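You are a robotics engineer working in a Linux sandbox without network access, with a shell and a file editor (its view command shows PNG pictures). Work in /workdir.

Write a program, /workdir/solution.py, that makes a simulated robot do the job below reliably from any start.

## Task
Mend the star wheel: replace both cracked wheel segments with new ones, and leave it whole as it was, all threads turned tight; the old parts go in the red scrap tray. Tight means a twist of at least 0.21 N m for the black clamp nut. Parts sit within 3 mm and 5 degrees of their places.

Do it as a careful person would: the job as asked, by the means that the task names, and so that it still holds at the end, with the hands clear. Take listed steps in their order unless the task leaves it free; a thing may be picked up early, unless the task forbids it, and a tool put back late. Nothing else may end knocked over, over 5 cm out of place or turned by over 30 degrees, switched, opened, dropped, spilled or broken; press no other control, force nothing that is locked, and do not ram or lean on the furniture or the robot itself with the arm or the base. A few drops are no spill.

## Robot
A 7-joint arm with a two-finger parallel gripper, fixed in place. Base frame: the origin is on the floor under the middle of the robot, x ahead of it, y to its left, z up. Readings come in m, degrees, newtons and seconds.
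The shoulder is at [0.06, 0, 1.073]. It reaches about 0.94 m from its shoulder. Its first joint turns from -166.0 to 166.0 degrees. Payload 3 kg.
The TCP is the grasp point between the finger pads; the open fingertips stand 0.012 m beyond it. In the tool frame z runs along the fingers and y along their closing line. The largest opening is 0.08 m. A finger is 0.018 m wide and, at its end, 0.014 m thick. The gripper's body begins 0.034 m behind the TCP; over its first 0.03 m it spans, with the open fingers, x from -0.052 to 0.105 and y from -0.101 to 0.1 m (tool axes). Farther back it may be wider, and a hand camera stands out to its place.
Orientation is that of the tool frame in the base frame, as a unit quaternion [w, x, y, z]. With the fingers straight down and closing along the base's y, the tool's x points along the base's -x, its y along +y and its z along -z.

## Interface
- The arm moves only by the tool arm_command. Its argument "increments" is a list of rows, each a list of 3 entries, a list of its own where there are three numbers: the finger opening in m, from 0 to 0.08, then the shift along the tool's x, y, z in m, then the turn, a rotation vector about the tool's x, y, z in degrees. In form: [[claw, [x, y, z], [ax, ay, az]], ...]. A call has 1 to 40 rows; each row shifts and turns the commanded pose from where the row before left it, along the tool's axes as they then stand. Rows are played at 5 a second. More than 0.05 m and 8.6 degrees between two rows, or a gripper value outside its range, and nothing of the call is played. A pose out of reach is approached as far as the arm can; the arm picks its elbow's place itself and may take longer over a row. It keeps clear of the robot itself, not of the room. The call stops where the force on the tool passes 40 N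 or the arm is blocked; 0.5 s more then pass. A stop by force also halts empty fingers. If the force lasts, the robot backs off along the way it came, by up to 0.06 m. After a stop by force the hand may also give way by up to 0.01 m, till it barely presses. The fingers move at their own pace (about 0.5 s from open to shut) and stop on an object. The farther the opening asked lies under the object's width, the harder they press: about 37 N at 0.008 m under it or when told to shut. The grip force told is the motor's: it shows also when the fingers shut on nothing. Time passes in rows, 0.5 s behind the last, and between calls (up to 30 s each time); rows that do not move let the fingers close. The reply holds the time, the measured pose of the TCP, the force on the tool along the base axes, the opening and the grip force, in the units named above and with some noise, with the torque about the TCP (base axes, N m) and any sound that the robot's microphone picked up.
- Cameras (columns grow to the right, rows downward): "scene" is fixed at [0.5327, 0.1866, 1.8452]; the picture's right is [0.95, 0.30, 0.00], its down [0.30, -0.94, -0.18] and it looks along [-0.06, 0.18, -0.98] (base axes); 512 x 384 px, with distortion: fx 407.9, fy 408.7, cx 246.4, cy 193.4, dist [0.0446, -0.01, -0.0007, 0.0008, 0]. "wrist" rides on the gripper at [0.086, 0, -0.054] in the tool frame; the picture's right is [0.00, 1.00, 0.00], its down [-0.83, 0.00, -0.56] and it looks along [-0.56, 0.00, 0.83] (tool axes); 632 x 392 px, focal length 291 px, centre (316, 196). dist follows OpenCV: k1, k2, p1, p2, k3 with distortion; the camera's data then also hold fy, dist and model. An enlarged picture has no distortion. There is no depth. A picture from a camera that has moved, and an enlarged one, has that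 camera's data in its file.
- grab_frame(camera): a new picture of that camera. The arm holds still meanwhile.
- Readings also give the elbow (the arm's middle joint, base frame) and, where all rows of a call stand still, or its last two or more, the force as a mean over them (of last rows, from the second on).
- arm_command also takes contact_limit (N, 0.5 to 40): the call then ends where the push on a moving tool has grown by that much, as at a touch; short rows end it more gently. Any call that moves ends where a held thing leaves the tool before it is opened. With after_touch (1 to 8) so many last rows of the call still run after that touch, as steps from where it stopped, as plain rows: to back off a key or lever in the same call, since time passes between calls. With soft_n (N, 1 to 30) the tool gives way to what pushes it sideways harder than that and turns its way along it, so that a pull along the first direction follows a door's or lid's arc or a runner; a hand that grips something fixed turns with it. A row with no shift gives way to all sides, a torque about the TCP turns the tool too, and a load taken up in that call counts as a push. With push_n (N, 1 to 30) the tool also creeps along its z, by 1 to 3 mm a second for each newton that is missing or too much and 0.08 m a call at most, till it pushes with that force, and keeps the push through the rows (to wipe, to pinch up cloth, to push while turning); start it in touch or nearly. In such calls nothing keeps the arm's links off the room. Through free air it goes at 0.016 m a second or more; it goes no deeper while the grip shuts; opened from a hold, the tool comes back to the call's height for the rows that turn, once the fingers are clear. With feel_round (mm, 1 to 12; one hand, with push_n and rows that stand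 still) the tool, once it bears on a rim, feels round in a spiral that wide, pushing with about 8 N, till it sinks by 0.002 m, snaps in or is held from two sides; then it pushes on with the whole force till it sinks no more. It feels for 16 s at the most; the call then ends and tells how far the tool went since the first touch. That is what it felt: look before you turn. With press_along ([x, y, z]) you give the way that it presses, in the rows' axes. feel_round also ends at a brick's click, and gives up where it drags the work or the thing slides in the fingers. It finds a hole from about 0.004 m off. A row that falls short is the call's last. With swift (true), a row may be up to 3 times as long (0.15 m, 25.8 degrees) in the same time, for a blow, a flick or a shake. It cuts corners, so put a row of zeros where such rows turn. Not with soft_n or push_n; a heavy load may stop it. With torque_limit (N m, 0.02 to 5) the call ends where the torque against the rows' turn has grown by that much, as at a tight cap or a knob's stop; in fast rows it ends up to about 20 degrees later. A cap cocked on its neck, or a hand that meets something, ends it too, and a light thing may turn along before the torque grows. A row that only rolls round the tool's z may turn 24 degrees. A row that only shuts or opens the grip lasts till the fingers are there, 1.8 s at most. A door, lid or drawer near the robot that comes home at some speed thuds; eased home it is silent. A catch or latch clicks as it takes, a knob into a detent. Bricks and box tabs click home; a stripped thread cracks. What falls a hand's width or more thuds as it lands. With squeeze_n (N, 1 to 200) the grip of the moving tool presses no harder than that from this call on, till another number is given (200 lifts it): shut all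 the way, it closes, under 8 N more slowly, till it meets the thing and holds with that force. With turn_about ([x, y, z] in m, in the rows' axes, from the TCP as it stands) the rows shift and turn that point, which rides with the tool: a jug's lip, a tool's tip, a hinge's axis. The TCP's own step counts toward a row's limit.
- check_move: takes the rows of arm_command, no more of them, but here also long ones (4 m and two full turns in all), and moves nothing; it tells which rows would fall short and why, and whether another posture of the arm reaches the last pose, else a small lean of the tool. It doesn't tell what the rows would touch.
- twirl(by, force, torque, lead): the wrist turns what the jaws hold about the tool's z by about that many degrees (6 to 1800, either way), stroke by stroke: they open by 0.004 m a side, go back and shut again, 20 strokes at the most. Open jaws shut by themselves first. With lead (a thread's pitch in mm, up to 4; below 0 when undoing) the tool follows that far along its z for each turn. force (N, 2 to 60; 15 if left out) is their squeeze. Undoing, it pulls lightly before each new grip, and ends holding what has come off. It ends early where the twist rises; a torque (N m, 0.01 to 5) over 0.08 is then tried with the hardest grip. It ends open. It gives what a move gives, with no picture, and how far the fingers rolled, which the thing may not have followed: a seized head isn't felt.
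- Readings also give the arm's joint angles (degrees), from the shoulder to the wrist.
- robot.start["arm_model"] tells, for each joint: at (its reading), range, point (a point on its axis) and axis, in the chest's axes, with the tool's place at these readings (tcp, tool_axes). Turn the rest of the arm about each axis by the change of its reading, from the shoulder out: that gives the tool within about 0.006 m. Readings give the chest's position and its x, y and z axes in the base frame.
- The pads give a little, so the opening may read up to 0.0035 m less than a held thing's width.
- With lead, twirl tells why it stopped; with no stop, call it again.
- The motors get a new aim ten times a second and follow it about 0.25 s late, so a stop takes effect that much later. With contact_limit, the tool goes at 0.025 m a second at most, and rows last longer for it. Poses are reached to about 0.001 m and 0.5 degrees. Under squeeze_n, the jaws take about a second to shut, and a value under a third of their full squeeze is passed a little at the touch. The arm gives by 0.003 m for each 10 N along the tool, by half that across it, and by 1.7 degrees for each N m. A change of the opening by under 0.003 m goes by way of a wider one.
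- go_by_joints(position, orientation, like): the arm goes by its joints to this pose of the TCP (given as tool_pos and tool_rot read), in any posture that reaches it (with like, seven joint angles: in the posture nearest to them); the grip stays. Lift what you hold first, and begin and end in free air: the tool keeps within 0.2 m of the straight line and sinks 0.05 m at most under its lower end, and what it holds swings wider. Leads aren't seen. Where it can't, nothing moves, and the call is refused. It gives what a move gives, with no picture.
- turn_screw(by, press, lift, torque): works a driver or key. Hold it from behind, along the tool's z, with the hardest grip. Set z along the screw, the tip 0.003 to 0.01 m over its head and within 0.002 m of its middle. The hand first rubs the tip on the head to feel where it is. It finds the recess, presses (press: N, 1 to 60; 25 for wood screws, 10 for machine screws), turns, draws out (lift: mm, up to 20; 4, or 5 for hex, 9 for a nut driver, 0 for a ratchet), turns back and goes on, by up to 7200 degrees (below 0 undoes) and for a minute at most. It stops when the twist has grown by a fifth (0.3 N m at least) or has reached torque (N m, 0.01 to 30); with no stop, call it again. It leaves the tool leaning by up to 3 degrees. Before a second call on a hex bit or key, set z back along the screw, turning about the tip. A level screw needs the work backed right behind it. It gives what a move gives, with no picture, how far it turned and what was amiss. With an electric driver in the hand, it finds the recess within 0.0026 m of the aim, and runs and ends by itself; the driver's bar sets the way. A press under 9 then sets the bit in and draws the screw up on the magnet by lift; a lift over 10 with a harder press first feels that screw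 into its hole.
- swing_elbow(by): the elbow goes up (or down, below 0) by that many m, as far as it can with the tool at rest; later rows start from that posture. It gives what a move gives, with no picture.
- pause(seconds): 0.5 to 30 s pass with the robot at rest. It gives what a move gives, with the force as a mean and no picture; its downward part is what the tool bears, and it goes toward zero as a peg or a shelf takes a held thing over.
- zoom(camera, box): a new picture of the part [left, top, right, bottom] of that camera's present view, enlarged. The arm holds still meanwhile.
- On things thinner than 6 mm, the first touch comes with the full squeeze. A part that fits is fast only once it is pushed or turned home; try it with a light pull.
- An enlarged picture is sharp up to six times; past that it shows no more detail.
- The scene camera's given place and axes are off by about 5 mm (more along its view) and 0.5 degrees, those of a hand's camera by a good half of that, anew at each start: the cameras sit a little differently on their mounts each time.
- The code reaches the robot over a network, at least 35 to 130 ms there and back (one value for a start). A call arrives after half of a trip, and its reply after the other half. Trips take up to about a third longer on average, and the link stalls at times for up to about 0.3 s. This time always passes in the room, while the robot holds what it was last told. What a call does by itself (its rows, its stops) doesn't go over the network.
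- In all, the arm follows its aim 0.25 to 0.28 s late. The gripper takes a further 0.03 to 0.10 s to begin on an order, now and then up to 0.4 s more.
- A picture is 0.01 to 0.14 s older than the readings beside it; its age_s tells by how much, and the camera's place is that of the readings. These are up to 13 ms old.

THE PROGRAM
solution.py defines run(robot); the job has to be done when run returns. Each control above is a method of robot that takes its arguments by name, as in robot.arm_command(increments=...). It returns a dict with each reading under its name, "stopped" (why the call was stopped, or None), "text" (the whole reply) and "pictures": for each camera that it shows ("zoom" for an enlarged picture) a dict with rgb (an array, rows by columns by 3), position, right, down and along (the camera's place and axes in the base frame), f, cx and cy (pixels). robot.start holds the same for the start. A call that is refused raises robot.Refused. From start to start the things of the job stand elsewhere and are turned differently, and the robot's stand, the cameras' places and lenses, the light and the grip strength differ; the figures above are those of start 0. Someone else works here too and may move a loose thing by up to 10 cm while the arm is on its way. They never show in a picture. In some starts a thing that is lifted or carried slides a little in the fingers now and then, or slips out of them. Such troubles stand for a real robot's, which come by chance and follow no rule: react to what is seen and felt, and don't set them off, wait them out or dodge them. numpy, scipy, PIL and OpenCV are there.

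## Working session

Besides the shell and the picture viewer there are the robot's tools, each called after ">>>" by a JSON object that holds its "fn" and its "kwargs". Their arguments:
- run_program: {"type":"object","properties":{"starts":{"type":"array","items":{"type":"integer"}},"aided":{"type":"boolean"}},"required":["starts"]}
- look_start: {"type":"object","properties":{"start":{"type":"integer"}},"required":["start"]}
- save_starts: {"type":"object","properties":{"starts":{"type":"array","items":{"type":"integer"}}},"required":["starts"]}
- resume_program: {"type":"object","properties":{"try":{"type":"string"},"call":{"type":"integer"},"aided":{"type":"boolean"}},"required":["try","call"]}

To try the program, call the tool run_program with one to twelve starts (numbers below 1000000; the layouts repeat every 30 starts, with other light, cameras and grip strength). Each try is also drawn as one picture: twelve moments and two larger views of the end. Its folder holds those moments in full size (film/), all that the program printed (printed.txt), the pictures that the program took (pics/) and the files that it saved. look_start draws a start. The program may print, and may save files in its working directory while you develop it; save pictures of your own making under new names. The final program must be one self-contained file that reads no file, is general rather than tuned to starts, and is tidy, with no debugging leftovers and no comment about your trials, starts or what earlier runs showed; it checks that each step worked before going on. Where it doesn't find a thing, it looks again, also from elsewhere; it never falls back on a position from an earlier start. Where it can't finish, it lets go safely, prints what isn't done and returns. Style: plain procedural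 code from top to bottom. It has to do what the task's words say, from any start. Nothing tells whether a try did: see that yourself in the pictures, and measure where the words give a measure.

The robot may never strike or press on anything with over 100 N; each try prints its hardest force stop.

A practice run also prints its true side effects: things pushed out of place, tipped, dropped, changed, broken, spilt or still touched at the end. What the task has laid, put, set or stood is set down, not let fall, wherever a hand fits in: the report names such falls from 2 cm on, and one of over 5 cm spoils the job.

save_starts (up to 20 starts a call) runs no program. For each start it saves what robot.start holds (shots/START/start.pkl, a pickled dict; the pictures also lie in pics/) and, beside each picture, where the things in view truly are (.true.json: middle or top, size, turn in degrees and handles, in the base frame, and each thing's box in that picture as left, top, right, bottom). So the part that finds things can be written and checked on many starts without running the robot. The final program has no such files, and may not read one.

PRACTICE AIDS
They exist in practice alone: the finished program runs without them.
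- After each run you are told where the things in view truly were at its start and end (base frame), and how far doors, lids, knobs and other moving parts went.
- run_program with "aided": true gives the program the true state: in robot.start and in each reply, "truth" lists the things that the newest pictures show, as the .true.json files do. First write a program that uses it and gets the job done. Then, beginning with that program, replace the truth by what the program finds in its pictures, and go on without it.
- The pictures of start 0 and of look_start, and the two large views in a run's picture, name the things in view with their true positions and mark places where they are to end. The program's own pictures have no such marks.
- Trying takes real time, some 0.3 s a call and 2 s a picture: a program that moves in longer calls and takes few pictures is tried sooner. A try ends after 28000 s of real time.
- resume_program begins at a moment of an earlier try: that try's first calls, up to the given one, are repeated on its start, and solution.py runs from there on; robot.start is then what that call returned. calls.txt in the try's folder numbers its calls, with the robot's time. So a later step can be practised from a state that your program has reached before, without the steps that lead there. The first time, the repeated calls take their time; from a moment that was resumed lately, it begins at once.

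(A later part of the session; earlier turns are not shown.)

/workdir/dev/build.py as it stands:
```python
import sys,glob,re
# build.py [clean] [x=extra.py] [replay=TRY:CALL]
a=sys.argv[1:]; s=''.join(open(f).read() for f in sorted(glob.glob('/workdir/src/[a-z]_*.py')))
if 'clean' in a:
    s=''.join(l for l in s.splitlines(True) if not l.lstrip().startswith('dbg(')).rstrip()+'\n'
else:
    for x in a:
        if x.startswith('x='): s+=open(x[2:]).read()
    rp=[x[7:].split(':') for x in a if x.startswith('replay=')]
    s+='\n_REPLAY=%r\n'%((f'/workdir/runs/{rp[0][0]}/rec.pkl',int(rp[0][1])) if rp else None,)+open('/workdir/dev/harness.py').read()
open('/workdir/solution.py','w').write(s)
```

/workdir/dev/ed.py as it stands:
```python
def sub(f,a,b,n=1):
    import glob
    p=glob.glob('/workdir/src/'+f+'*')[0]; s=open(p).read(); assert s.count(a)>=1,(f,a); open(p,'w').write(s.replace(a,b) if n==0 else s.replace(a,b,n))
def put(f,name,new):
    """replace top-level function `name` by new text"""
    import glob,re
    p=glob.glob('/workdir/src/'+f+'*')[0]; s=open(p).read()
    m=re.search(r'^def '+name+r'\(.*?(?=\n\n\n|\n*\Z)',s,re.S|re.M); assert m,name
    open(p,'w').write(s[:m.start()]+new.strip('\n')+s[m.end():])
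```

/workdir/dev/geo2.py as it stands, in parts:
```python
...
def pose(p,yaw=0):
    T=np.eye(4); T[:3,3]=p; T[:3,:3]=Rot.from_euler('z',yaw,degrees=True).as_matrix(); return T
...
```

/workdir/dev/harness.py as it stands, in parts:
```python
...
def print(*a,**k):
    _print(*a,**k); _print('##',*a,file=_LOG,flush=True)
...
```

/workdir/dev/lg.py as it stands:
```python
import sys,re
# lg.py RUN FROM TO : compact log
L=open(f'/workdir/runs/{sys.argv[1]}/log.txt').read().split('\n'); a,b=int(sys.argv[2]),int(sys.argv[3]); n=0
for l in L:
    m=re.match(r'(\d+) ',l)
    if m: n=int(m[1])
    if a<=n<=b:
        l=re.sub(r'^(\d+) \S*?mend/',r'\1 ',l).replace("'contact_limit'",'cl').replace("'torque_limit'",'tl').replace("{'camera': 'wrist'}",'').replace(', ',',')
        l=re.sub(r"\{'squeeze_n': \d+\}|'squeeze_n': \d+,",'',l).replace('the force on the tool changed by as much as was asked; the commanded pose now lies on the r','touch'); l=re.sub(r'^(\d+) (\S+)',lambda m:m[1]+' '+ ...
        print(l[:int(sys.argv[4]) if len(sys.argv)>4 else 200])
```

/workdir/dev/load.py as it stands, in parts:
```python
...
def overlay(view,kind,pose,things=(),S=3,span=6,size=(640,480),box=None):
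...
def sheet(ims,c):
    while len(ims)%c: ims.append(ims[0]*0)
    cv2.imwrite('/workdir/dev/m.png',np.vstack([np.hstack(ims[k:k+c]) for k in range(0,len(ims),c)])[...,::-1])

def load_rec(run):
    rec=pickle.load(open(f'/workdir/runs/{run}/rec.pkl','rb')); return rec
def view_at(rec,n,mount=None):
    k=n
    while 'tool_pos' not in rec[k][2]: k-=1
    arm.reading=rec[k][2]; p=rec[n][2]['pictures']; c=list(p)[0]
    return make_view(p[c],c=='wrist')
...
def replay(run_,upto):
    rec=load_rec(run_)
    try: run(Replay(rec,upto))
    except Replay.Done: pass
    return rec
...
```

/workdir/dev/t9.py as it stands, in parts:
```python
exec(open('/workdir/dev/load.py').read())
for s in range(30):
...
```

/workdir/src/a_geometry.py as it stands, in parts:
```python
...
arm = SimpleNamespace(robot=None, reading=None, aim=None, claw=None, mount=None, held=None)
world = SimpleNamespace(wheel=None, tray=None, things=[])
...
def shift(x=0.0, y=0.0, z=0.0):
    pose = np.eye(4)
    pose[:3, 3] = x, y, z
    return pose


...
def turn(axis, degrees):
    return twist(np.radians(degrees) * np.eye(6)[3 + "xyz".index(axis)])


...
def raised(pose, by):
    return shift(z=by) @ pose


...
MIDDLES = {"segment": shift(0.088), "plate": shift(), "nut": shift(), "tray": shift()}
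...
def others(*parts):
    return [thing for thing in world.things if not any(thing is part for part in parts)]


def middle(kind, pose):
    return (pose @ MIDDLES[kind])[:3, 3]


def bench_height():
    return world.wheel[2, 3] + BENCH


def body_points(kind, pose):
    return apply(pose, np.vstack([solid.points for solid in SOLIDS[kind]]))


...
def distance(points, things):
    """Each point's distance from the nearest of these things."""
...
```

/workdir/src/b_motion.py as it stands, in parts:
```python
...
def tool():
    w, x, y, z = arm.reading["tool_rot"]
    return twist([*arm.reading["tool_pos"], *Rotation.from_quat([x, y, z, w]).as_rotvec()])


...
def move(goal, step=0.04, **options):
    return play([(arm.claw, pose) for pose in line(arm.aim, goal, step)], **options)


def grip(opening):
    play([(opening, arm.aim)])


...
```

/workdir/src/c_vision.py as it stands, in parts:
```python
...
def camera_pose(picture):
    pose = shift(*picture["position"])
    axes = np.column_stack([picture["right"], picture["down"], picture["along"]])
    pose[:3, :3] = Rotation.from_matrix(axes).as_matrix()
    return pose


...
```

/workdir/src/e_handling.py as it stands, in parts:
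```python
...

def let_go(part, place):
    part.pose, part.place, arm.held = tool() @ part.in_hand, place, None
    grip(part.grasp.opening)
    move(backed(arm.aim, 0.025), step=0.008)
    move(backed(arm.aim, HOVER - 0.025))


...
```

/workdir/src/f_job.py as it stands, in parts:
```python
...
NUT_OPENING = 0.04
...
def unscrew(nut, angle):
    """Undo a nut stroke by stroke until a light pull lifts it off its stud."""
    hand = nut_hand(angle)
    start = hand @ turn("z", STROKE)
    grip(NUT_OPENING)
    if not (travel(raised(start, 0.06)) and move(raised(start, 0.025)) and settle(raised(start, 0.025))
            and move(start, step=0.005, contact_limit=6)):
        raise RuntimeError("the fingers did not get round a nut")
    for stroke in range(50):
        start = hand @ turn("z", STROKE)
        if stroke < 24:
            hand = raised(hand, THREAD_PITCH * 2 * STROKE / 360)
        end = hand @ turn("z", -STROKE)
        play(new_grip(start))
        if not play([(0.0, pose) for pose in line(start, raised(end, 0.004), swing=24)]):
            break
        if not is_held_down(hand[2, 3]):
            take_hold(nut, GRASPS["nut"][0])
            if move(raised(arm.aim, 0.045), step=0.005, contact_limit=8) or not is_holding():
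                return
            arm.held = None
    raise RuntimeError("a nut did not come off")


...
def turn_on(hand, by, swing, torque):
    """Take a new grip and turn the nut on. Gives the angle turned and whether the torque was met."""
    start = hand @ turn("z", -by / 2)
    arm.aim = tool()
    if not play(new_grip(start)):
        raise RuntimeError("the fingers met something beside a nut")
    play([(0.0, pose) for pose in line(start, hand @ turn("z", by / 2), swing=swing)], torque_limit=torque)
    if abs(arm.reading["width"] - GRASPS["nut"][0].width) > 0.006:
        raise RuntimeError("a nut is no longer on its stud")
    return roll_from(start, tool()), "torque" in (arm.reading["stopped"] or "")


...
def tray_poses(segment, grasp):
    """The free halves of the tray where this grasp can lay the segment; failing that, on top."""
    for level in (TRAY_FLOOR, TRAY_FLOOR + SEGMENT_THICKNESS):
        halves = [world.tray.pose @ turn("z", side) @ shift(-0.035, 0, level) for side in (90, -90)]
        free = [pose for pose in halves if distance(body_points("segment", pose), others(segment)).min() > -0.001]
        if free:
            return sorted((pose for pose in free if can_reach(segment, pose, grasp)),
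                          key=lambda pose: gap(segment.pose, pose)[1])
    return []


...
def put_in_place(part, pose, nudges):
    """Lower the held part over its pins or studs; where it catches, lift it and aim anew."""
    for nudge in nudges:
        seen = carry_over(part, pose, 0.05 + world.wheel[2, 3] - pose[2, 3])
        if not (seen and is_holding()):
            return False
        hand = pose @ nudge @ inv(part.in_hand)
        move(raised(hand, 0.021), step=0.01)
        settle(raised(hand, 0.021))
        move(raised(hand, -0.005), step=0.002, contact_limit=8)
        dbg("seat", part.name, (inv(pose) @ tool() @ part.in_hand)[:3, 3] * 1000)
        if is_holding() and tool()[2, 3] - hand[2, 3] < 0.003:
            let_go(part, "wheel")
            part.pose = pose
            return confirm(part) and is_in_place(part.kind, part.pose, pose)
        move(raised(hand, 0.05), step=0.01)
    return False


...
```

```bash
cd /workdir && python3 dev/lg.py 022_start16 238 285 190; python3 dev/lg.py 022_start15 236 420 120 | grep -vE "settle" | head -150
```

```text
238 bring/pick_up/travel 15  t 477.3 [0.3375,0.5223,0.8919] F [0.0,-1.4,0.0] T -0.01 w 0.0579 0 
239 bring/pick_up/move 2  t 478.2 [0.3391,0.5222,0.8465] F [1.1,0.4,1.0] T 0.03 w 0.0579 0 
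240 pick_up/settle/move 1  t 479.0 [0.3333,0.5206,0.8474] F [-0.7,0.5,-0.5] T 0.01 w 0.0579 0 
241 pick_up/settle/move 1  t 479.8 [0.3343,0.5207,0.8472] F [0.0,-0.3,0.1] T 0.05 w 0.0579 0 
242 pick_up/settle/move 1  t 480.5 [0.3338,0.52,0.8461] F [-0.3,0.0,-0.3] T 0.05 w 0.0579 0 
243 pick_up/settle/move 1  t 481.3 [0.3345,0.5212,0.8473] F [-0.5,0.9,1.0] T -0.03 w 0.0579 0 
244 bring/pick_up/move 6 {cl: 5} t 483.1 [0.3337,0.5191,0.8175] F [-0.2,0.2,-1.3] T -0.03 w 0.0579 0 
245 bring/pick_up/grip 1  t 484.2 [0.3338,0.5195,0.8178] F [-0.4,0.1,-0.1] T -0.25 w 0.0503 23 
246 bring/pick_up/move 2 {cl: 15} t 485.2 [0.3337,0.5198,0.8211] F [-1.6,1.4,-2.0] T -0.07 w 0.0502 38 
247 bring/pick_up/move 7 {cl: 15} t 487.2 [0.3346,0.5203,0.8561] F [0.4,0.7,-1.1] T 0.01 w 0.0502 38 
248 put_in_tray/carry_over/travel 29  t 493.7 [0.573,0.2807,0.841] F [0.0,0.0,-1.3] T -0.02 w 0.0502 38 
249 carry_over/check_in_hand/look grab_frame  
# in hand segment 0.87 62 [-0.7762  0.4342  0.7934] [ 0.0694 -0.057  -1.3251]
250 bring/put_in_tray/look grab_frame  
# tray 0.008904353
251 bring/put_in_tray/set_down 16 {cl: 4} t 498.8 [0.5732,0.2806,0.7598] F [-0.2,0.0,0.9] T -0.03 w 0.0502 38 ['stopped in row 16: touch']
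252 set_down/let_go/grip 1  t 499.8 [0.5733,0.2806,0.7598] F [-0.4,-0.3,-0.1] T -0.01 w 0.0581 0 
253 set_down/let_go/move 4  t 501.2 [0.5729,0.2804,0.7836] F [0.6,0.3,-0.4] T -0.02 w 0.0581 0 
254 set_down/let_go/move 2  t 502.1 [0.5724,0.2806,0.8355] F [0.6,-0.2,-0.5] T 0.0 w 0.0581 0 
# grasp cracked segment 1 [0. 0.] [0.3924 0.4632 0.8021]
255 bring/pick_up/grip 1  t 503.7 [0.5726,0.2807,0.8357] F [0.1,-0.5,-0.3] T -0.02 w 0.0581 0 
256 bring/pick_up/travel 15  t 507.3 [0.3357,0.405,0.8928] F [1.0,-0.7,0.6] T 0.0 w 0.0581 0 
257 bring/pick_up/move 2  t 508.3 [0.3346,0.4048,0.8466] F [-0.1,0.6,-0.1] T 0.05 w 0.0581 0 
258 pick_up/settle/move 1  t 509.0 [0.3355,0.4053,0.8481] F [-1.5,-0.3,0.0] T 0.01 w 0.0581 0 
259 pick_up/settle/move 1  t 509.8 [0.335,0.4059,0.8468] F [-0.3,0.5,-0.9] T 0.0 w 0.0581 0 
260 pick_up/settle/move 1  t 510.6 [0.3348,0.406,0.8482] F [-0.6,0.4,-0.2] T 0.0 w 0.0581 0 
261 pick_up/settle/move 1  t 511.3 [0.3341,0.4049,0.846] F [-0.1,0.3,0.2] T 0.01 w 0.0581 0 
262 pick_up/settle/move 1  t 512.1 [0.3346,0.4052,0.8472] F [0.3,0.1,0.1] T 0.01 w 0.0581 0 
263 pick_up/settle/move 1  t 512.9 [0.3353,0.4058,0.8471] F [-0.5,-0.2,-1.2] T -0.02 w 0.0581 0 
264 bring/pick_up/move 6 {cl: 5} t 514.6 [0.3356,0.4057,0.8162] F [0.5,0.4,-0.8] T 0.01 w 0.0581 0 
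265 bring/pick_up/grip 1  t 515.8 [0.3354,0.4055,0.8163] F [0.1,-0.6,1.0] T 0.0 w 0.0505 23 
266 bring/pick_up/move 2 {cl: 15} t 516.8 [0.3355,0.4056,0.8214] F [0.3,-0.4,-0.3] T -0.01 w 0.0504 39 
267 bring/pick_up/move 7 {cl: 15} t 518.7 [0.3365,0.405,0.856] F [0.3,-0.2,-1.4] T 0.0 w 0.0504 38 
268 put_in_tray/carry_over/travel 24  t 524.1 [0.575,0.2831,0.8391] F [0.2,-0.3,-1.9] T -0.05 w 0.0504 39 
269 carry_over/check_in_hand/look grab_frame  
# in hand segment 0.9 38 [-0.0341  0.3777 -1.0425] [ 0.2415  0.3236 -0.1612]
270 bring/put_in_tray/look grab_frame  
# tray 0.0092151575
271 bring/put_in_tray/set_down 17 {cl: 4} t 527.9 [0.5745,0.282,0.7743] F [0.1,-0.1,-0.6] T 0.0 w 0.0503 38 ['stopped in row 9: toucho']
272 put_in_tray/set_down/move 3  t 529.1 [0.57,0.2842,0.8265] F [-0.3,0.3,-1.4] T 0.02 w 0.0503 38 
273 park/carry_over/travel 40  t 537.8 [0.3771,0.6957,0.8248] F [-0.1,-0.8,-1.5] T 0.0 w 0.0503 38 
274 carry_over/check_in_hand/look grab_frame  
# in hand segment 0.9 57 [-0.0552 -0.0193  0.0635] [-0.1139 -0.0972  0.0213]
275 bring/park/set_down 16 {cl: 4} t 542.4 [0.378,0.6969,0.7544] F [-0.2,0.5,1.4] T -0.03 w 0.0503 38 ['stopped in row 15: touch']
276 set_down/let_go/grip 1  t 543.4 [0.3781,0.6969,0.7543] F [-0.3,-0.1,-0.3] T 0.04 w 0.0582 0 
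277 set_down/let_go/move 4  t 544.7 [0.3774,0.6957,0.7798] F [0.6,0.3,0.4] T 0.02 w 0.0582 0 
278 set_down/let_go/move 2  t 545.7 [0.376,0.6957,0.8292] F [-0.6,0.3,-0.7] T 0.03 w 0.0582 0 
279 park/confirm/look grab_frame  
# refine segment 0.77 111 [-0.0002  0.0003 -0.0008]
# grasp cracked segment 1 [0. 0.] [0.4565 0.6754 0.7401]
280 bring/pick_up/grip 1  t 546.6 [0.3763,0.6959,0.8295] F [-0.4,0.0,-0.1] T -0.01 w 0.0582 0 
281 bring/pick_up/travel 4  t 547.9 [0.3764,0.6958,0.8304] F [0.1,1.1,-0.6] T 0.0 w 0.0582 0 
282 pick_up/confirm/look grab_frame  
# refine segment 0.74 106 [-0.0001 -0.0002  0.0007]
283 bring/pick_up/move 2  t 549.0 [0.3778,0.6957,0.7851] F [0.6,-0.2,-0.4] T -0.01 w 0.0582 0 
284 pick_up/settle/move 1  t 549.7 [0.3776,0.6972,0.7849] F [-0.7,-0.1,1.0] T -0.03 w 0.0582 0 
285 pick_up/settle/move 1  t 550.5 [0.3785,0.6964,0.786] F [-1.0,-0.5,0.2] T -0.01 w 0.0582 0 
236 put_in_tray/carry_over/travel 29  t 476.3 [0.5748,0.1391,0.8377] F [-0.4,0.4,-0.7] T 0.02 w 0.0501 42 
237 carry_over/check_in_hand/look grab_frame  
# in hand segment 0.92 61 [-0.1392  0.3579  3.6454] [ 0.1743 -0.1853 -0.3755]
238 bring/put_in_tray/look grab_frame  
# tray 0.0077620447
239 bring/put_in_tray/set_down 16 {cl: 4} t 481.0 [0.5743,0.1396,0.7629] F [-0.6,0.2,0.8] T -0.02 w 0.0501 42 ['stopped 
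240 set_down/let_go/grip 1  t 482.0 [0.5734,0.1396,0.7628] F [0.2,0.0,0.2] T -0.03 w 0.058 0 
241 set_down/let_go/move 4  t 483.3 [0.5732,0.1384,0.7877] F [0.1,0.7,0.4] T 0.01 w 0.058 0 
242 set_down/let_go/move 2  t 484.3 [0.5737,0.1397,0.8365] F [-0.4,0.3,-0.6] T 0.01 w 0.058 0 
# grasp cracked segment 1 [0. 0.] [0.3925 0.3217 0.8021]
243 bring/pick_up/grip 1  t 485.8 [0.5741,0.1398,0.8364] F [0.4,0.7,0.3] T -0.01 w 0.058 0 
244 bring/pick_up/travel 15  t 489.4 [0.3369,0.2668,0.894] F [-0.2,0.3,-0.6] T 0.0 w 0.058 0 
245 bring/pick_up/move 2  t 490.4 [0.3358,0.2651,0.8505] F [0.6,0.3,-0.1] T 0.01 w 0.058 0 
252 bring/pick_up/move 6 {cl: 5} t 496.7 [0.3358,0.263,0.8176] F [0.4,-0.4,-0.7] T 0.02 w 0.058 0 
253 bring/pick_up/grip 1  t 497.8 [0.3359,0.2631,0.8176] F [0.8,0.5,-0.3] T -0.22 w 0.0505 21 
254 bring/pick_up/move 2 {cl: 15} t 498.8 [0.336,0.2633,0.8213] F [1.3,1.1,-1.7] T -0.02 w 0.0502 42 
255 bring/pick_up/move 7 {cl: 15} t 500.7 [0.3346,0.2644,0.8554] F [-0.8,-0.8,-0.6] T 0.01 w 0.0502 43 
256 put_in_tray/carry_over/travel 24  t 506.2 [0.5751,0.141,0.8398] F [0.7,-0.5,-1.9] T -0.03 w 0.0501 43 
257 carry_over/check_in_hand/look grab_frame  
# in hand segment 0.97 31 [-0.7039  0.3344  0.1265] [ 0.3934 -0.7745 -1.104 ]
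258 bring/put_in_tray/look grab_frame  
# tray 0.008250452
259 bring/put_in_tray/set_down 16 {cl: 4} t 510.0 [0.5754,0.1405,0.7759] F [0.1,-0.2,-0.9] T 0.0 w 0.0501 43 ['stopped i
260 put_in_tray/set_down/move 3  t 511.1 [0.5713,0.1408,0.83] F [-0.7,0.4,-1.1] T -0.04 w 0.0501 43 
261 park/carry_over/travel 18  t 515.4 [0.7472,0.2703,0.8237] F [-0.1,0.3,-1.8] T 0.02 w 0.0501 43 
262 carry_over/check_in_hand/look grab_frame  
# in hand segment 0.88 49 [-0.0455  0.1339 -0.7212] [ 0.3363 -1.5788  0.2364]
263 bring/park/set_down 16 {cl: 4} t 519.5 [0.7484,0.2723,0.7578] F [-0.1,-0.1,-1.4] T -0.01 w 0.0501 43 ['stopped in ro
264 set_down/let_go/grip 1  t 520.8 [0.7485,0.2723,0.7577] F [-0.7,-0.4,0.2] T 0.03 w 0.0583 0 
265 set_down/let_go/move 4  t 522.1 [0.7485,0.2725,0.7836] F [0.8,-0.2,-0.3] T 0.01 w 0.0583 0 
266 set_down/let_go/move 2  t 523.1 [0.747,0.272,0.8342] F [0.1,0.9,-0.1] T -0.01 w 0.0583 0 
267 park/confirm/look grab_frame  
# refine segment 0.39 52 [-0.0008  0.0003  0.011 ]
## Looking for the cracked segment.
268 find_again/look_from/travel 22  t 528.2 [0.6072,0.1114,1.0703] F [-0.7,-0.2,0.3] T 0.02 w 0.0583 0 
269 find_again/look_from/look grab_frame  
# refine segment 0.92 125 [ 0.0031 -0.0007  0.0091]
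# refine segment 0.21 30 [-0.0035  0.0065 -0.0072]
# refine segment 0.12 17 [ 0.004  -0.0047 -0.0807]
# refine segment 0.33 40 [ 0.0061 -0.0022  0.0293]
# refine segment 0.12 17 [ 0.0022 -0.0049 -0.0483]
# refine segment 0.49 71 [-0.0038  0.0022  0.0078]
# refine segment 0.17 14 [-0.0057 -0.0024  0.0336]
# refine segment 0.26 25 [ 0.0018 -0.0054 -0.1646]
# grasp cracked segment 1 [0. 0.] [0.826  0.2954 0.7401]
270 bring/pick_up/grip 1  t 530.4 [0.6072,0.1114,1.0703] F [-1.2,0.1,0.0] T 0.03 w 0.0583 0 
271 bring/pick_up/travel 22  t 535.4 [0.7487,0.27,0.8312] F [-0.2,-0.4,-0.6] T 0.02 w 0.0583 0 
272 pick_up/confirm/look grab_frame  
# refine segment 0.91 123 [-0.0008  0.0005  0.0007]
273 bring/pick_up/move 2  t 536.4 [0.7502,0.2717,0.7881] F [0.5,0.0,0.6] T 0.0 w 0.0583 0 
280 bring/pick_up/move 6 {cl: 5} t 542.8 [0.7489,0.2714,0.7557] F [0.6,0.1,0.4] T -0.01 w 0.0583 0 
281 bring/pick_up/grip 1  t 544.0 [0.7479,0.2712,0.7555] F [0.0,0.0,-0.3] T 0.01 w 0.0506 22 
282 bring/pick_up/move 2 {cl: 15} t 544.9 [0.748,0.2716,0.758] F [-0.1,0.1,-1.8] T 0.03 w 0.0503 42 
283 bring/pick_up/move 7 {cl: 15} t 546.9 [0.7487,0.2715,0.7946] F [0.4,0.2,-0.1] T 0.01 w 0.0502 43 
284 put_in_tray/carry_over/travel 20  t 551.5 [0.5737,0.1402,0.8402] F [-0.7,0.1,-1.5] T 0.01 w 0.0502 43 
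285 carry_over/check_in_hand/look grab_frame  
# in hand segment 0.94 31 [-0.7285  0.3573  0.2423] [ 0.7332 -0.714  -1.201 ]
286 bring/put_in_tray/look grab_frame  
# tray 0.007572333
287 bring/put_in_tray/set_down 16 {cl: 4} t 555.2 [0.5741,0.1395,0.7762] F [0.8,0.5,-1.0] T -0.01 w 0.0502 42 ['stopped 
288 put_in_tray/set_down/move 3  t 556.4 [0.5733,0.1381,0.828] F [-0.1,0.5,-1.6] T -0.01 w 0.0502 43 
289 park/carry_over/travel 18  t 560.7 [0.7491,0.269,0.8234] F [-0.4,0.5,-1.3] T -0.02 w 0.0502 43 
290 carry_over/check_in_hand/look grab_frame  
# in hand segment 0.87 48 [ 0.0406  0.0497 -0.9031] [ 0.341  -2.0686  0.3667]
291 bring/park/set_down 16 {cl: 4} t 565.0 [0.7498,0.2705,0.7572] F [0.6,1.0,-0.9] T -0.01 w 0.0502 43 ['stopped in row 
292 set_down/let_go/grip 1  t 565.9 [0.7498,0.2705,0.7572] F [-0.2,0.7,0.6] T -0.01 w 0.0584 0 
293 set_down/let_go/move 4  t 567.3 [0.7499,0.2721,0.7823] F [-0.2,0.1,-0.1] T 0.01 w 0.0584 0 
294 set_down/let_go/move 2  t 568.2 [0.749,0.2744,0.8335] F [-0.8,-0.5,-0.3] T 0.0 w 0.0584 0 
295 park/confirm/look grab_frame  
# refine segment 0.39 52 [-0.      0.0003  0.0138]
## Looking for the cracked segment.
296 find_again/look_from/travel 22  t 573.4 [0.6029,0.1113,1.0696] F [0.7,0.6,-0.8] T -0.05 w 0.0584 0 
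297 find_again/look_from/look grab_frame  
# refine segment 0.92 128 [ 0.0023 -0.0037  0.0124]
# refine segment 0.17 22 [-0.0097  0.0022  0.1633]
# refine segment 0.21 30 [-0.0019  0.0085 -0.0048]
# refine segment 0.34 42 [ 0.0027 -0.0022  0.0327]
# refine segment 0.19 16 [-0.0061 -0.0025  0.0408]
# refine segment 0.13 18 [ 0.0016 -0.0068 -0.1383]
# refine segment 0.12 16 [-0.005   0.0091  0.0726]
# refine segment 0.46 68 [-0.0061 -0.0006  0.1168]
# grasp cracked segment 1 [0. 0.] [0.8277 0.2936 0.7401]
298 bring/pick_up/grip 1  t 575.6 [0.6029,0.1114,1.0695] F [-0.3,-0.5,0.5] T -0.01 w 0.0584 0 
299 bring/pick_up/travel 22  t 580.8 [0.7461,0.2728,0.8322] F [-0.2,0.1,0.3] T 0.03 w 0.0584 0 
300 pick_up/confirm/look grab_frame  
# refine segment 0.88 117 [-0.0004  0.0004  0.0021]
301 bring/pick_up/move 2  t 581.8 [0.7487,0.2717,0.7846] F [-0.6,0.6,-0.2] T -0.01 w 0.0584 0 
303 bring/pick_up/move 6 {cl: 5} t 584.3 [0.7503,0.2706,0.7568] F [-0.3,0.0,0.5] T -0.02 w 0.0584 0 
304 bring/pick_up/grip 1  t 585.5 [0.7502,0.2705,0.7569] F [-0.4,-1.1,2.2] T 0.03 w 0.0501 22 
305 bring/pick_up/move 2 {cl: 15} t 586.4 [0.7499,0.2701,0.7602] F [0.2,-0.4,-1.8] T -0.01 w 0.05 43 
306 bring/pick_up/move 7 {cl: 15} t 588.4 [0.7495,0.27,0.7939] F [0.3,0.7,-1.2] T -0.01 w 0.05 43 
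307 put_in_tray/carry_over/travel 20  t 593.0 [0.5739,0.1407,0.8391] F [-0.2,-0.9,-0.7] T 0.03 w 0.05 43 
308 carry_over/check_in_hand/look grab_frame  
# in hand segment 1.0 36 [0.0508 0.32   1.6644] [ 0.4379 -0.081  -0.0429]
309 bring/put_in_tray/look grab_frame  
# tray 0.0067973393
310 bring/put_in_tray/set_down 16 {cl: 4} t 596.7 [0.5738,0.141,0.7772] F [0.7,0.2,-0.8] T 0.0 w 0.05 43 ['stopped in ro
311 put_in_tray/set_down/move 3  t 597.9 [0.5738,0.1421,0.8299] F [0.1,0.2,-0.9] T -0.02 w 0.05 42 
312 park/carry_over/travel 18  t 602.1 [0.7478,0.2728,0.8261] F [0.7,-0.1,-1.2] T 0.01 w 0.05 43 
313 carry_over/check_in_hand/look grab_frame  
# in hand segment 0.9 53 [ 0.0291 -0.1195 -0.1871] [-0.186  -0.3897  0.0809]
314 bring/park/set_down 16 {cl: 4} t 606.5 [0.7495,0.2706,0.7578] F [-0.7,0.2,-1.6] T 0.0 w 0.05 42 ['stopped in row 13:
315 set_down/let_go/grip 1  t 607.4 [0.7495,0.2705,0.7578] F [-0.5,-0.2,0.5] T 0.01 w 0.0581 0 
316 set_down/let_go/move 4  t 608.8 [0.7501,0.2709,0.782] F [0.6,-1.0,-0.2] T -0.01 w 0.0581 0 
317 set_down/let_go/move 2  t 609.7 [0.7493,0.2713,0.8308] F [0.8,0.6,-0.6] T -0.02 w 0.0581 0 
318 park/confirm/look grab_frame  
# refine segment 0.71 95 [-0.0001  0.0011  0.003 ]
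# grasp cracked segment 1 [0. 0.] [0.8283 0.2911 0.7412]
319 bring/pick_up/grip 1  t 610.6 [0.7494,0.2716,0.8308] F [0.4,-0.4,-0.2] T 0.04 w 0.0581 0 
320 bring/pick_up/travel 4  t 612.0 [0.7502,0.2701,0.8294] F [0.1,-0.2,0.4] T 0.03 w 0.0581 0 
321 pick_up/confirm/look grab_frame  
# refine segment 0.73 97 [-0.0003 -0.0003 -0.0006]
322 bring/pick_up/move 2  t 613.0 [0.75,0.2702,0.7846] F [0.5,0.0,0.1] T 0.01 w 0.0581 0 
324 bring/pick_up/move 6 {cl: 5} t 615.6 [0.7509,0.2703,0.7576] F [0.6,0.5,0.4] T 0.0 w 0.0581 0 
325 bring/pick_up/grip 1  t 616.7 [0.7502,0.2706,0.7564] F [-0.4,0.4,0.3] T 0.02 w 0.0502 22 
326 bring/pick_up/move 2 {cl: 15} t 617.7 [0.7511,0.2704,0.7607] F [0.4,0.1,-2.4] T 0.02 w 0.0499 42 
327 bring/pick_up/move 7 {cl: 15} t 619.6 [0.7501,0.2697,0.7964] F [0.4,0.9,-1.3] T -0.03 w 0.0501 43 
328 put_in_tray/carry_over/travel 20  t 624.2 [0.5733,0.1419,0.8406] F [-0.1,0.6,-0.5] T 0.0 w 0.0501 42 
329 carry_over/check_in_hand/look grab_frame  
# in hand segment 1.0 36 [0.0419 0.3602 1.3785] [ 0.5534 -0.303  -0.1353]
330 bring/put_in_tray/look grab_frame  
# tray 0.007301892
331 bring/put_in_tray/set_down 16 {cl: 4} t 627.9 [0.5727,0.1415,0.7764] F [-0.6,0.4,0.6] T -0.03 w 0.0501 42 ['stopped 
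332 put_in_tray/set_down/move 3  t 629.1 [0.573,0.142,0.8293] F [-0.6,0.1,-1.7] T 0.02 w 0.0501 43 
333 park/carry_over/travel 18  t 633.4 [0.7492,0.2726,0.8268] F [-0.5,0.4,-1.8] T -0.02 w 0.0501 43 
334 carry_over/check_in_hand/look grab_frame  
# in hand segment 0.96 53 [ 0.0202 -0.1327 -0.2572] [-0.1518 -0.4257  0.1188]
335 bring/park/set_down 16 {cl: 4} t 637.9 [0.7477,0.2728,0.7571] F [-0.7,-0.3,0.2] T 0.0 w 0.0501 43 ['stopped in row 1
336 set_down/let_go/grip 1  t 638.9 [0.7478,0.2728,0.7572] F [-1.0,-0.2,0.3] T 0.02 w 0.0578 0 
337 set_down/let_go/move 4  t 640.2 [0.7479,0.2731,0.7799] F [-0.2,0.4,1.1] T 0.0 w 0.0578 0 
338 set_down/let_go/move 2  t 641.3 [0.7468,0.274,0.83] F [0.2,-0.1,-0.1] T -0.02 w 0.0578 0 
339 park/confirm/look grab_frame  
# refine segment 0.76 101 [-0.0001  0.0003  0.0028]
# grasp cracked segment 1 [0. 0.] [0.8262 0.2942 0.7405]
340 bring/pick_up/grip 1  t 642.2 [0.7468,0.2743,0.8299] F [0.3,-1.2,-0.7] T 0.0 w 0.0578 0 
341 bring/pick_up/travel 4  t 643.6 [0.7473,0.2728,0.8298] F [0.0,-0.1,0.0] T 0.03 w 0.0578 0 
342 pick_up/confirm/look grab_frame  
# refine segment 0.87 116 [-0.0002 -0.     -0.0009]
343 bring/pick_up/move 2  t 644.6 [0.7473,0.2714,0.7849] F [0.4,0.3,0.3] T 0.0 w 0.0578 0 
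345 bring/pick_up/move 6 {cl: 5} t 647.2 [0.7489,0.2744,0.755] F [-0.9,-0.2,0.2] T 0.03 w 0.0578 0 
346 bring/pick_up/grip 1  t 648.3 [0.7494,0.2746,0.7558] F [0.1,0.8,-0.4] T 0.01 w 0.0502 22 
347 bring/pick_up/move 2 {cl: 15} t 649.3 [0.7489,0.274,0.7592] F [-0.9,0.3,-0.9] T -0.03 w 0.0502 44 
348 bring/pick_up/move 7 {cl: 15} t 651.2 [0.7503,0.2734,0.7951] F [0.4,1.2,-2.0] T 0.02 w 0.0502 43 
349 put_in_tray/carry_over/travel 20  t 655.9 [0.5764,0.1418,0.8371] F [-0.1,-0.2,-1.1] T 0.01 w 0.0502 43 
350 carry_over/check_in_hand/look grab_frame  
# in hand segment 0.94 33 [0.5287 0.3242 0.9294] [0.2674 0.1959 0.6255]
351 bring/put_in_tray/look grab_frame  
# tray 0.008904353
352 bring/put_in_tray/set_down 16 {cl: 4} t 659.5 [0.5764,0.143,0.7762] F [0.1,0.4,0.0] T -0.02 w 0.0502 43 ['stopped in
353 put_in_tray/set_down/move 3  t 660.7 [0.5749,0.1391,0.8289] F [0.0,-0.3,-2.2] T 0.03 w 0.0502 43 
```

```bash
cd /workdir && python3 dev/lg.py 022_start15 353 420 200 | grep -vE "settle|refine" | cut -c1-210 | tail -62
```

```text
358 set_down/let_go/move 4  t 671.8 [0.7494,0.2711,0.7811] F [0.2,0.0,0.4] T 0.02 w 0.0583 0 
359 set_down/let_go/move 2  t 672.8 [0.7498,0.2714,0.8305] F [-0.6,0.5,-0.1] T 0.0 w 0.0583 0 
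360 park/confirm/look grab_frame  
# grasp cracked segment 1 [0. 0.] [0.8273 0.2927 0.7408]
361 bring/pick_up/grip 1  t 673.7 [0.7501,0.2716,0.8308] F [0.2,-0.4,0.4] T 0.01 w 0.0583 0 
362 bring/pick_up/travel 4  t 675.0 [0.7485,0.2703,0.8308] F [-0.8,-0.5,-0.7] T 0.0 w 0.0583 0 
363 pick_up/confirm/look grab_frame  
364 bring/pick_up/move 2  t 676.1 [0.7504,0.2717,0.7859] F [-0.5,0.4,0.1] T -0.02 w 0.0583 0 
371 bring/pick_up/move 6 {cl: 5} t 682.4 [0.7494,0.2706,0.7553] F [-0.4,-1.3,-0.5] T 0.03 w 0.0583 0 
372 bring/pick_up/grip 1  t 683.6 [0.7493,0.2704,0.7552] F [0.2,0.2,0.0] T 0.04 w 0.0505 22 
373 bring/pick_up/move 2 {cl: 15} t 684.5 [0.7491,0.2701,0.7586] F [-0.9,0.4,-1.7] T -0.01 w 0.0502 44 
374 bring/pick_up/move 7 {cl: 15} t 686.8 [0.7483,0.2716,0.7943] F [-0.1,0.0,0.6] T 0.0 w 0.0 30 ['stopped in row 7: the held thing left the tool; the commanded pose is now the measured one']
## The cracked segment slipped out.
375 bring/recover/move 3  t 688.0 [0.7475,0.2721,0.8548] F [-0.1,1.1,0.9] T 0.0 w 0.0 30 
376 bring/recover/grip 1  t 689.1 [0.7475,0.2722,0.8546] F [0.0,-0.3,0.9] T 0.03 w 0.0798 0 
## Looking for the cracked segment.
377 find_again/look_from/travel 22  t 694.1 [0.6068,0.1119,1.0698] F [-0.4,0.6,0.2] T 0.03 w 0.0798 0 
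378 find_again/look_from/look grab_frame  
# grasp cracked segment 1 [0. 0.] [0.824  0.2945 0.7401]
379 bring/pick_up/grip 1  t 697.2 [0.6068,0.1119,1.0698] F [-0.2,-0.9,-0.1] T 0.02 w 0.0597 0 
380 bring/pick_up/travel 23  t 702.4 [0.7458,0.2706,0.8304] F [-0.5,-0.4,0.2] T 0.02 w 0.0576 0 
381 pick_up/confirm/look grab_frame  
382 bring/pick_up/move 2  t 703.5 [0.747,0.2708,0.7868] F [-0.4,-0.1,0.1] T 0.04 w 0.0576 0 
389 bring/pick_up/move 6 {cl: 5} t 709.8 [0.7475,0.269,0.7558] F [-0.3,-0.3,0.4] T -0.03 w 0.0576 0 
390 bring/pick_up/grip 1  t 710.9 [0.7475,0.2689,0.7557] F [0.3,0.0,0.7] T -0.03 w 0.0504 22 
391 bring/pick_up/move 2 {cl: 15} t 711.9 [0.7474,0.2689,0.7589] F [0.7,-0.7,-1.7] T 0.0 w 0.0502 43 
392 bring/pick_up/move 7 {cl: 15} t 713.9 [0.7482,0.2676,0.7947] F [-0.4,-0.5,-1.3] T -0.02 w 0.0502 44 
393 put_in_tray/carry_over/travel 20  t 718.5 [0.5733,0.1407,0.8386] F [-0.2,-0.1,-0.5] T 0.02 w 0.0502 44 
394 carry_over/check_in_hand/look grab_frame  
# in hand segment 1.0 31 [-0.2292  0.2718  0.4342] [ 0.3485 -0.3331 -0.4207]
395 bring/put_in_tray/look grab_frame  
# tray 0.0077337897
396 bring/put_in_tray/set_down 16 {cl: 4} t 722.2 [0.5746,0.1413,0.7762] F [-0.2,0.0,-1.6] T -0.02 w 0.0502 43 ['stopped in row 8: toucho']
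397 put_in_tray/set_down/move 3  t 723.4 [0.5723,0.142,0.8283] F [-0.2,-0.3,-2.0] T -0.02 w 0.0502 43 
398 park/carry_over/travel 18  t 727.8 [0.7488,0.2706,0.8257] F [0.0,-0.1,-1.1] T 0.08 w 0.0502 43 
399 carry_over/check_in_hand/look grab_frame  
# in hand segment 0.98 53 [-0.0464 -0.0582  0.0016] [-0.2965 -0.1791 -0.052 ]
400 bring/park/set_down 16 {cl: 4} t 732.5 [0.7498,0.2702,0.7555] F [0.1,-0.3,1.1] T -0.07 w 0.0502 43 ['stopped in row 15: touch']
401 set_down/let_go/grip 1  t 733.4 [0.7486,0.2704,0.756] F [1.0,0.0,0.8] T 0.04 w 0.058 0 
402 set_down/let_go/move 4  t 734.8 [0.749,0.2701,0.7801] F [-1.2,-0.1,-0.2] T 0.0 w 0.058 0 
403 set_down/let_go/move 2  t 735.7 [0.7469,0.2718,0.8275] F [0.4,0.6,-0.6] T -0.01 w 0.058 0 
404 park/confirm/look grab_frame  
# grasp cracked segment 1 [0. 0.] [0.8277 0.2922 0.7402]
405 bring/pick_up/grip 1  t 736.6 [0.7473,0.2719,0.8279] F [-0.3,0.0,-0.5] T 0.0 w 0.058 0 
406 bring/pick_up/travel 4  t 738.0 [0.7473,0.2713,0.8289] F [-0.3,0.2,-0.2] T 0.0 w 0.058 0 
407 pick_up/confirm/look grab_frame  
408 bring/pick_up/move 2  t 739.0 [0.747,0.2711,0.7846] F [-0.3,0.6,0.0] T -0.02 w 0.058 0 
410 bring/pick_up/move 6 {cl: 5} t 741.5 [0.7495,0.2685,0.7559] F [-0.1,0.2,0.6] T 0.0 w 0.058 0 
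411 bring/pick_up/grip 1  t 742.7 [0.7496,0.2681,0.7558] F [-0.3,-0.4,-0.4] T -0.02 w 0.0508 22 
412 bring/pick_up/move 2 {cl: 15} t 743.6 [0.7492,0.269,0.7596] F [0.8,-0.4,-0.3] T -0.02 w 0.0504 43 
413 bring/pick_up/move 7 {cl: 15} t 745.6 [0.749,0.2692,0.7956] F [1.5,0.2,-1.1] T -0.02 w 0.0504 43 
414 put_in_tray/carry_over/travel 20  t 747.6 [0.7088,0.238,0.8176] F [1.3,0.1,0.4] T 0.01 w 0.0 29 ['stopped in row 7: the held thing left the tool; the commanded pose is now the measured one']
## The cracked segment slipped out.
415 bring/recover/move 3  t 748.7 [0.7095,0.2401,0.8746] F [-0.8,0.3,-0.3] T 0.0 w 0.0 29 
416 bring/recover/grip 1  t 749.9 [0.7094,0.2401,0.875] F [-0.1,0.1,0.3] T 0.01 w 0.0799 0 
## Looking for the cracked segment.
417 find_again/look_from/travel 20  t 754.5 [0.6067,0.1115,1.0692] F [0.0,-1.0,0.2] T 0.0 w 0.0799 0 
418 find_again/look_from/look grab_frame  
## Stopped because the cracked segment could not be brought to its place. Not done: put the cracked segments in the tray; fit the new segments; put the plate back and tighten the nuts; check the resul
419 stand_down/grip 1  t 756.8 [0.6067,0.1115,1.0693] F [-0.2,0.4,-0.2] T -0.01 w 0.0799 0 
420 stand_down/move 8 {cl: 10} t 760.5 [0.6041,0.1114,1.1504] F [0.2,0.3,0.2] T -0.02 w 0.0799 0 
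```

```bash
cd /workdir && cat > dev/t10.py <<'E'
exec(open('/workdir/dev/load.py').read())
def dbg(*a): pass
rec=replay('022_start15',266)
seg=[t for t in world.things if t.name=='cracked segment' and t.place=='bench'][0]
ims=[]
for n in (267,272):
    v=view_at(rec,n)
    ims.append(overlay(v,'segment',seg.pose,others(seg),box=(0,0,632,392),size=(800,500)))
sheet(ims,2)
E
python3 dev/t10.py
```

```text
(no output)
```

View /workdir/dev/m.png

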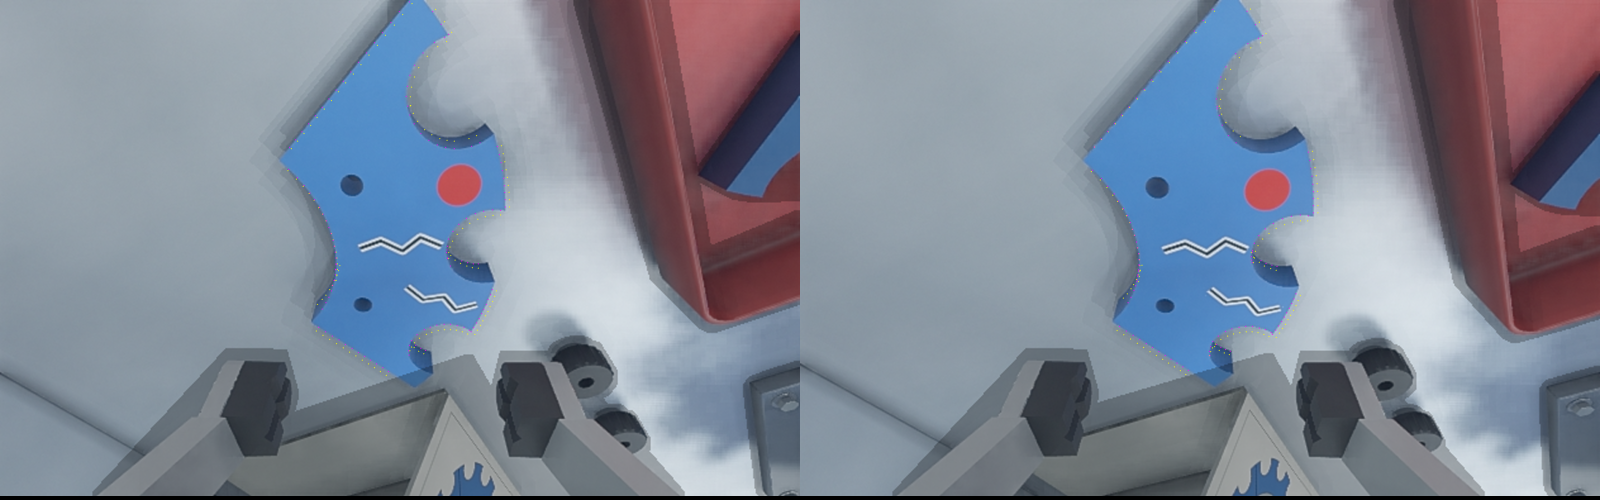

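```bash
cd /workdir && cat > dev/t11.py <<'E'
exec(open('/workdir/dev/load.py').read())
rec=load_rec('022_start15')
arm.reading=rec[0][2]; m0=inv(tool())@camera_pose(rec[0][2]['pictures']['wrist'])
print(rec[267][2].keys(), {k:v for k,v in rec[267][2]['pictures']['wrist'].items() if k!='rgb'}); print(rec[267][2]['text'])
for n,(name,kw,r) in enumerate(rec):
    if name=='grab_frame' and kw['camera']=='wrist' and n>200:
        v=view_at(rec,n); d=inv(v.hand)@v.fixed@inv(m0)
        print(n,d[:3,3]*1000,Rotation.from_matrix(d[:3,:3]).as_rotvec(degrees=True),r['pictures']['wrist'].get('age_s'))
E
python3 dev/t11.py
```

```text
dict_keys(['stopped', 'text', 'taken', 'truth', 'pictures']) {'position': array([0.768, 0.191, 0.892]), 'right': array([-0.969, -0.247,  0.01 ]), 'down': array([-0.205,  0.826,  0.526]), 'along': array([-0.138,  0.507, -0.851]), 'f': 290.6, 'cx': 316.0, 'cy': 196.0, 'age_s': 0.041}
taken
201 [-0.344 -0.676  0.43 ] [ 0.095  0.069 -0.05 ] 0.021
206 [-0.527 -0.715  0.528] [0.032 0.109 0.052] 0.041
221 [-0.112 -0.944  0.686] [0.089 0.241 0.069] 0.026
226 [-0.692 -0.648  0.853] [-0.033  0.195  0.119] 0.037
237 [-0.55  -0.388  0.431] [0.026 0.068 0.046] 0.044
238 [-0.557 -0.381  0.321] [0.033 0.061 0.037] 0.034
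257 [-0.584 -0.656  0.333] [0.06  0.052 0.011] 0.024
258 [-0.59  -0.666  0.223] [0.064 0.046 0.014] 0.037
262 [-0.328 -1.005  0.703] [0.114 0.082 0.096] 0.037
267 [-0.327 -0.796  0.809] [0.025 0.202 0.011] 0.041
269 [-0.033 -0.369  0.635] [-0.098 -0.079  0.044] 0.047
272 [-0.191 -0.966  0.762] [0.037 0.236 0.048] 0.031
285 [-0.409 -0.612  0.622] [-0.009 -0.094  0.078] 0.042
286 [-0.482 -0.538  0.619] [-0.008 -0.095  0.075] 0.032
290 [-0.955 -0.867  0.625] [ 0.046  0.196 -0.041] 0.028
295 [-0.416 -1.392  0.513] [0.144 0.167 0.071] 0.032
297 [ 0.014 -0.625  0.12 ] [-0.082 -0.049 -0.029] 0.028
300 [-0.194 -0.816  0.525] [-0.012  0.136  0.071] 0.023
308 [-0.496 -0.387  0.385] [-0.    -0.01   0.028] 0.043
309 [-0.496 -0.387  0.385] [-0.    -0.01   0.028] 0.023
313 [ 0.015 -0.88   0.835] [-0.053  0.1    0.015] 0.019
318 [-0.7   -1.104  0.52 ] [0.111 0.198 0.037] 0.047
321 [-0.077 -0.809  0.406] [-0.036  0.175  0.014] 0.038
329 [-0.658 -0.589  0.728] [ 0.086  0.065 -0.018] 0.045
330 [-0.653 -0.578  0.735] [ 0.085  0.069 -0.025] 0.025
334 [-0.315 -0.966  0.334] [ 0.031  0.122 -0.011] 0.035
339 [-0.406 -1.117  0.634] [-0.022  0.092  0.03 ] 0.032
342 [-0.455 -0.821  0.638] [0.012 0.092 0.009] 0.047
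350 [-0.331 -0.493  0.621] [0.078 0.015 0.06 ] 0.031
351 [-0.331 -0.49   0.621] [0.078 0.015 0.058] 0.021
355 [-0.503 -0.843  0.719] [-0.044  0.128  0.008] 0.027
360 [-0.385 -1.03   0.265] [0.074 0.122 0.016] 0.014
363 [-0.081 -0.793  0.696] [-0.02   0.158 -0.026] 0.019
378 [ 0.126 -0.661  0.059] [-0.112 -0.072  0.071] 0.014
381 [-0.55  -0.534  0.523] [ 0.035  0.174 -0.029] 0.024
394 [-0.681 -0.455  0.438] [ 0.083 -0.013  0.047] 0.025
395 [-0.684 -0.448  0.433] [ 0.084 -0.016  0.042] 0.028
399 [-0.25  -1.014  0.625] [-0.023  0.137 -0.116] 0.044
404 [-0.161 -0.823  0.536] [0.049 0.169 0.008] 0.025
407 [-0.45  -0.83   0.697] [ 0.053  0.068 -0.043] 0.03
418 [ 0.245 -0.599  0.449] [-0.168  0.035  0.053] 0.027
```

```bash
cd /workdir && cat > dev/e1.py <<'E'
exec(open('/workdir/dev/ed.py').read())
sub('f_','''    start = hand @ turn("z", -by / 2)
    arm.aim = tool()
''','''    start = hand @ turn("z", -by / 2)
''')
sub('f_','''    grip(NUT_OPENING)
    arm.aim = tool()
    move(raised(arm.aim, 0.06), step=0.02)''','''    grip(NUT_OPENING)
    move(raised(arm.aim, 0.06), step=0.02)''')
sub('f_','''        free = [pose for pose in halves if distance(body_points("segment", pose), others(segment)).min() > -0.001]''',
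'''        free = [pose for pose in halves
                if distance(body_points("segment", raised(pose, 0.008)), others(segment)).min() > 0.001]''')
sub('a_','''def bench_height():''','''def laid_flat(kind, pose, height):
    """The level pose at this height that has the same middle and heading."""
    yaw = np.degrees(np.arctan2(pose[1, 0] - pose[0, 1], pose[0, 0] + pose[1, 1]))
    return shift(*middle(kind, pose)[:2], height) @ turn("z", yaw) @ inv(MIDDLES[kind])


def bench_height():''')
sub('e_','''def let_go(part, place):
    part.pose, part.place, arm.held = tool() @ part.in_hand, place, None''','''def let_go(part, pose, place):
    part.pose, part.place, arm.held = pose, place, None''')
sub('e_','''        let_go(part, place)
        return True''','''        let_go(part, laid_flat(part.kind, part.pose, pose[2, 3]), place)
        return True''')
sub('f_','''            let_go(part, "wheel")
            part.pose = pose
''','''            let_go(part, pose, "wheel")
''')
E
python3 dev/e1.py && python3 dev/build.py
```

```text
(no output)
```

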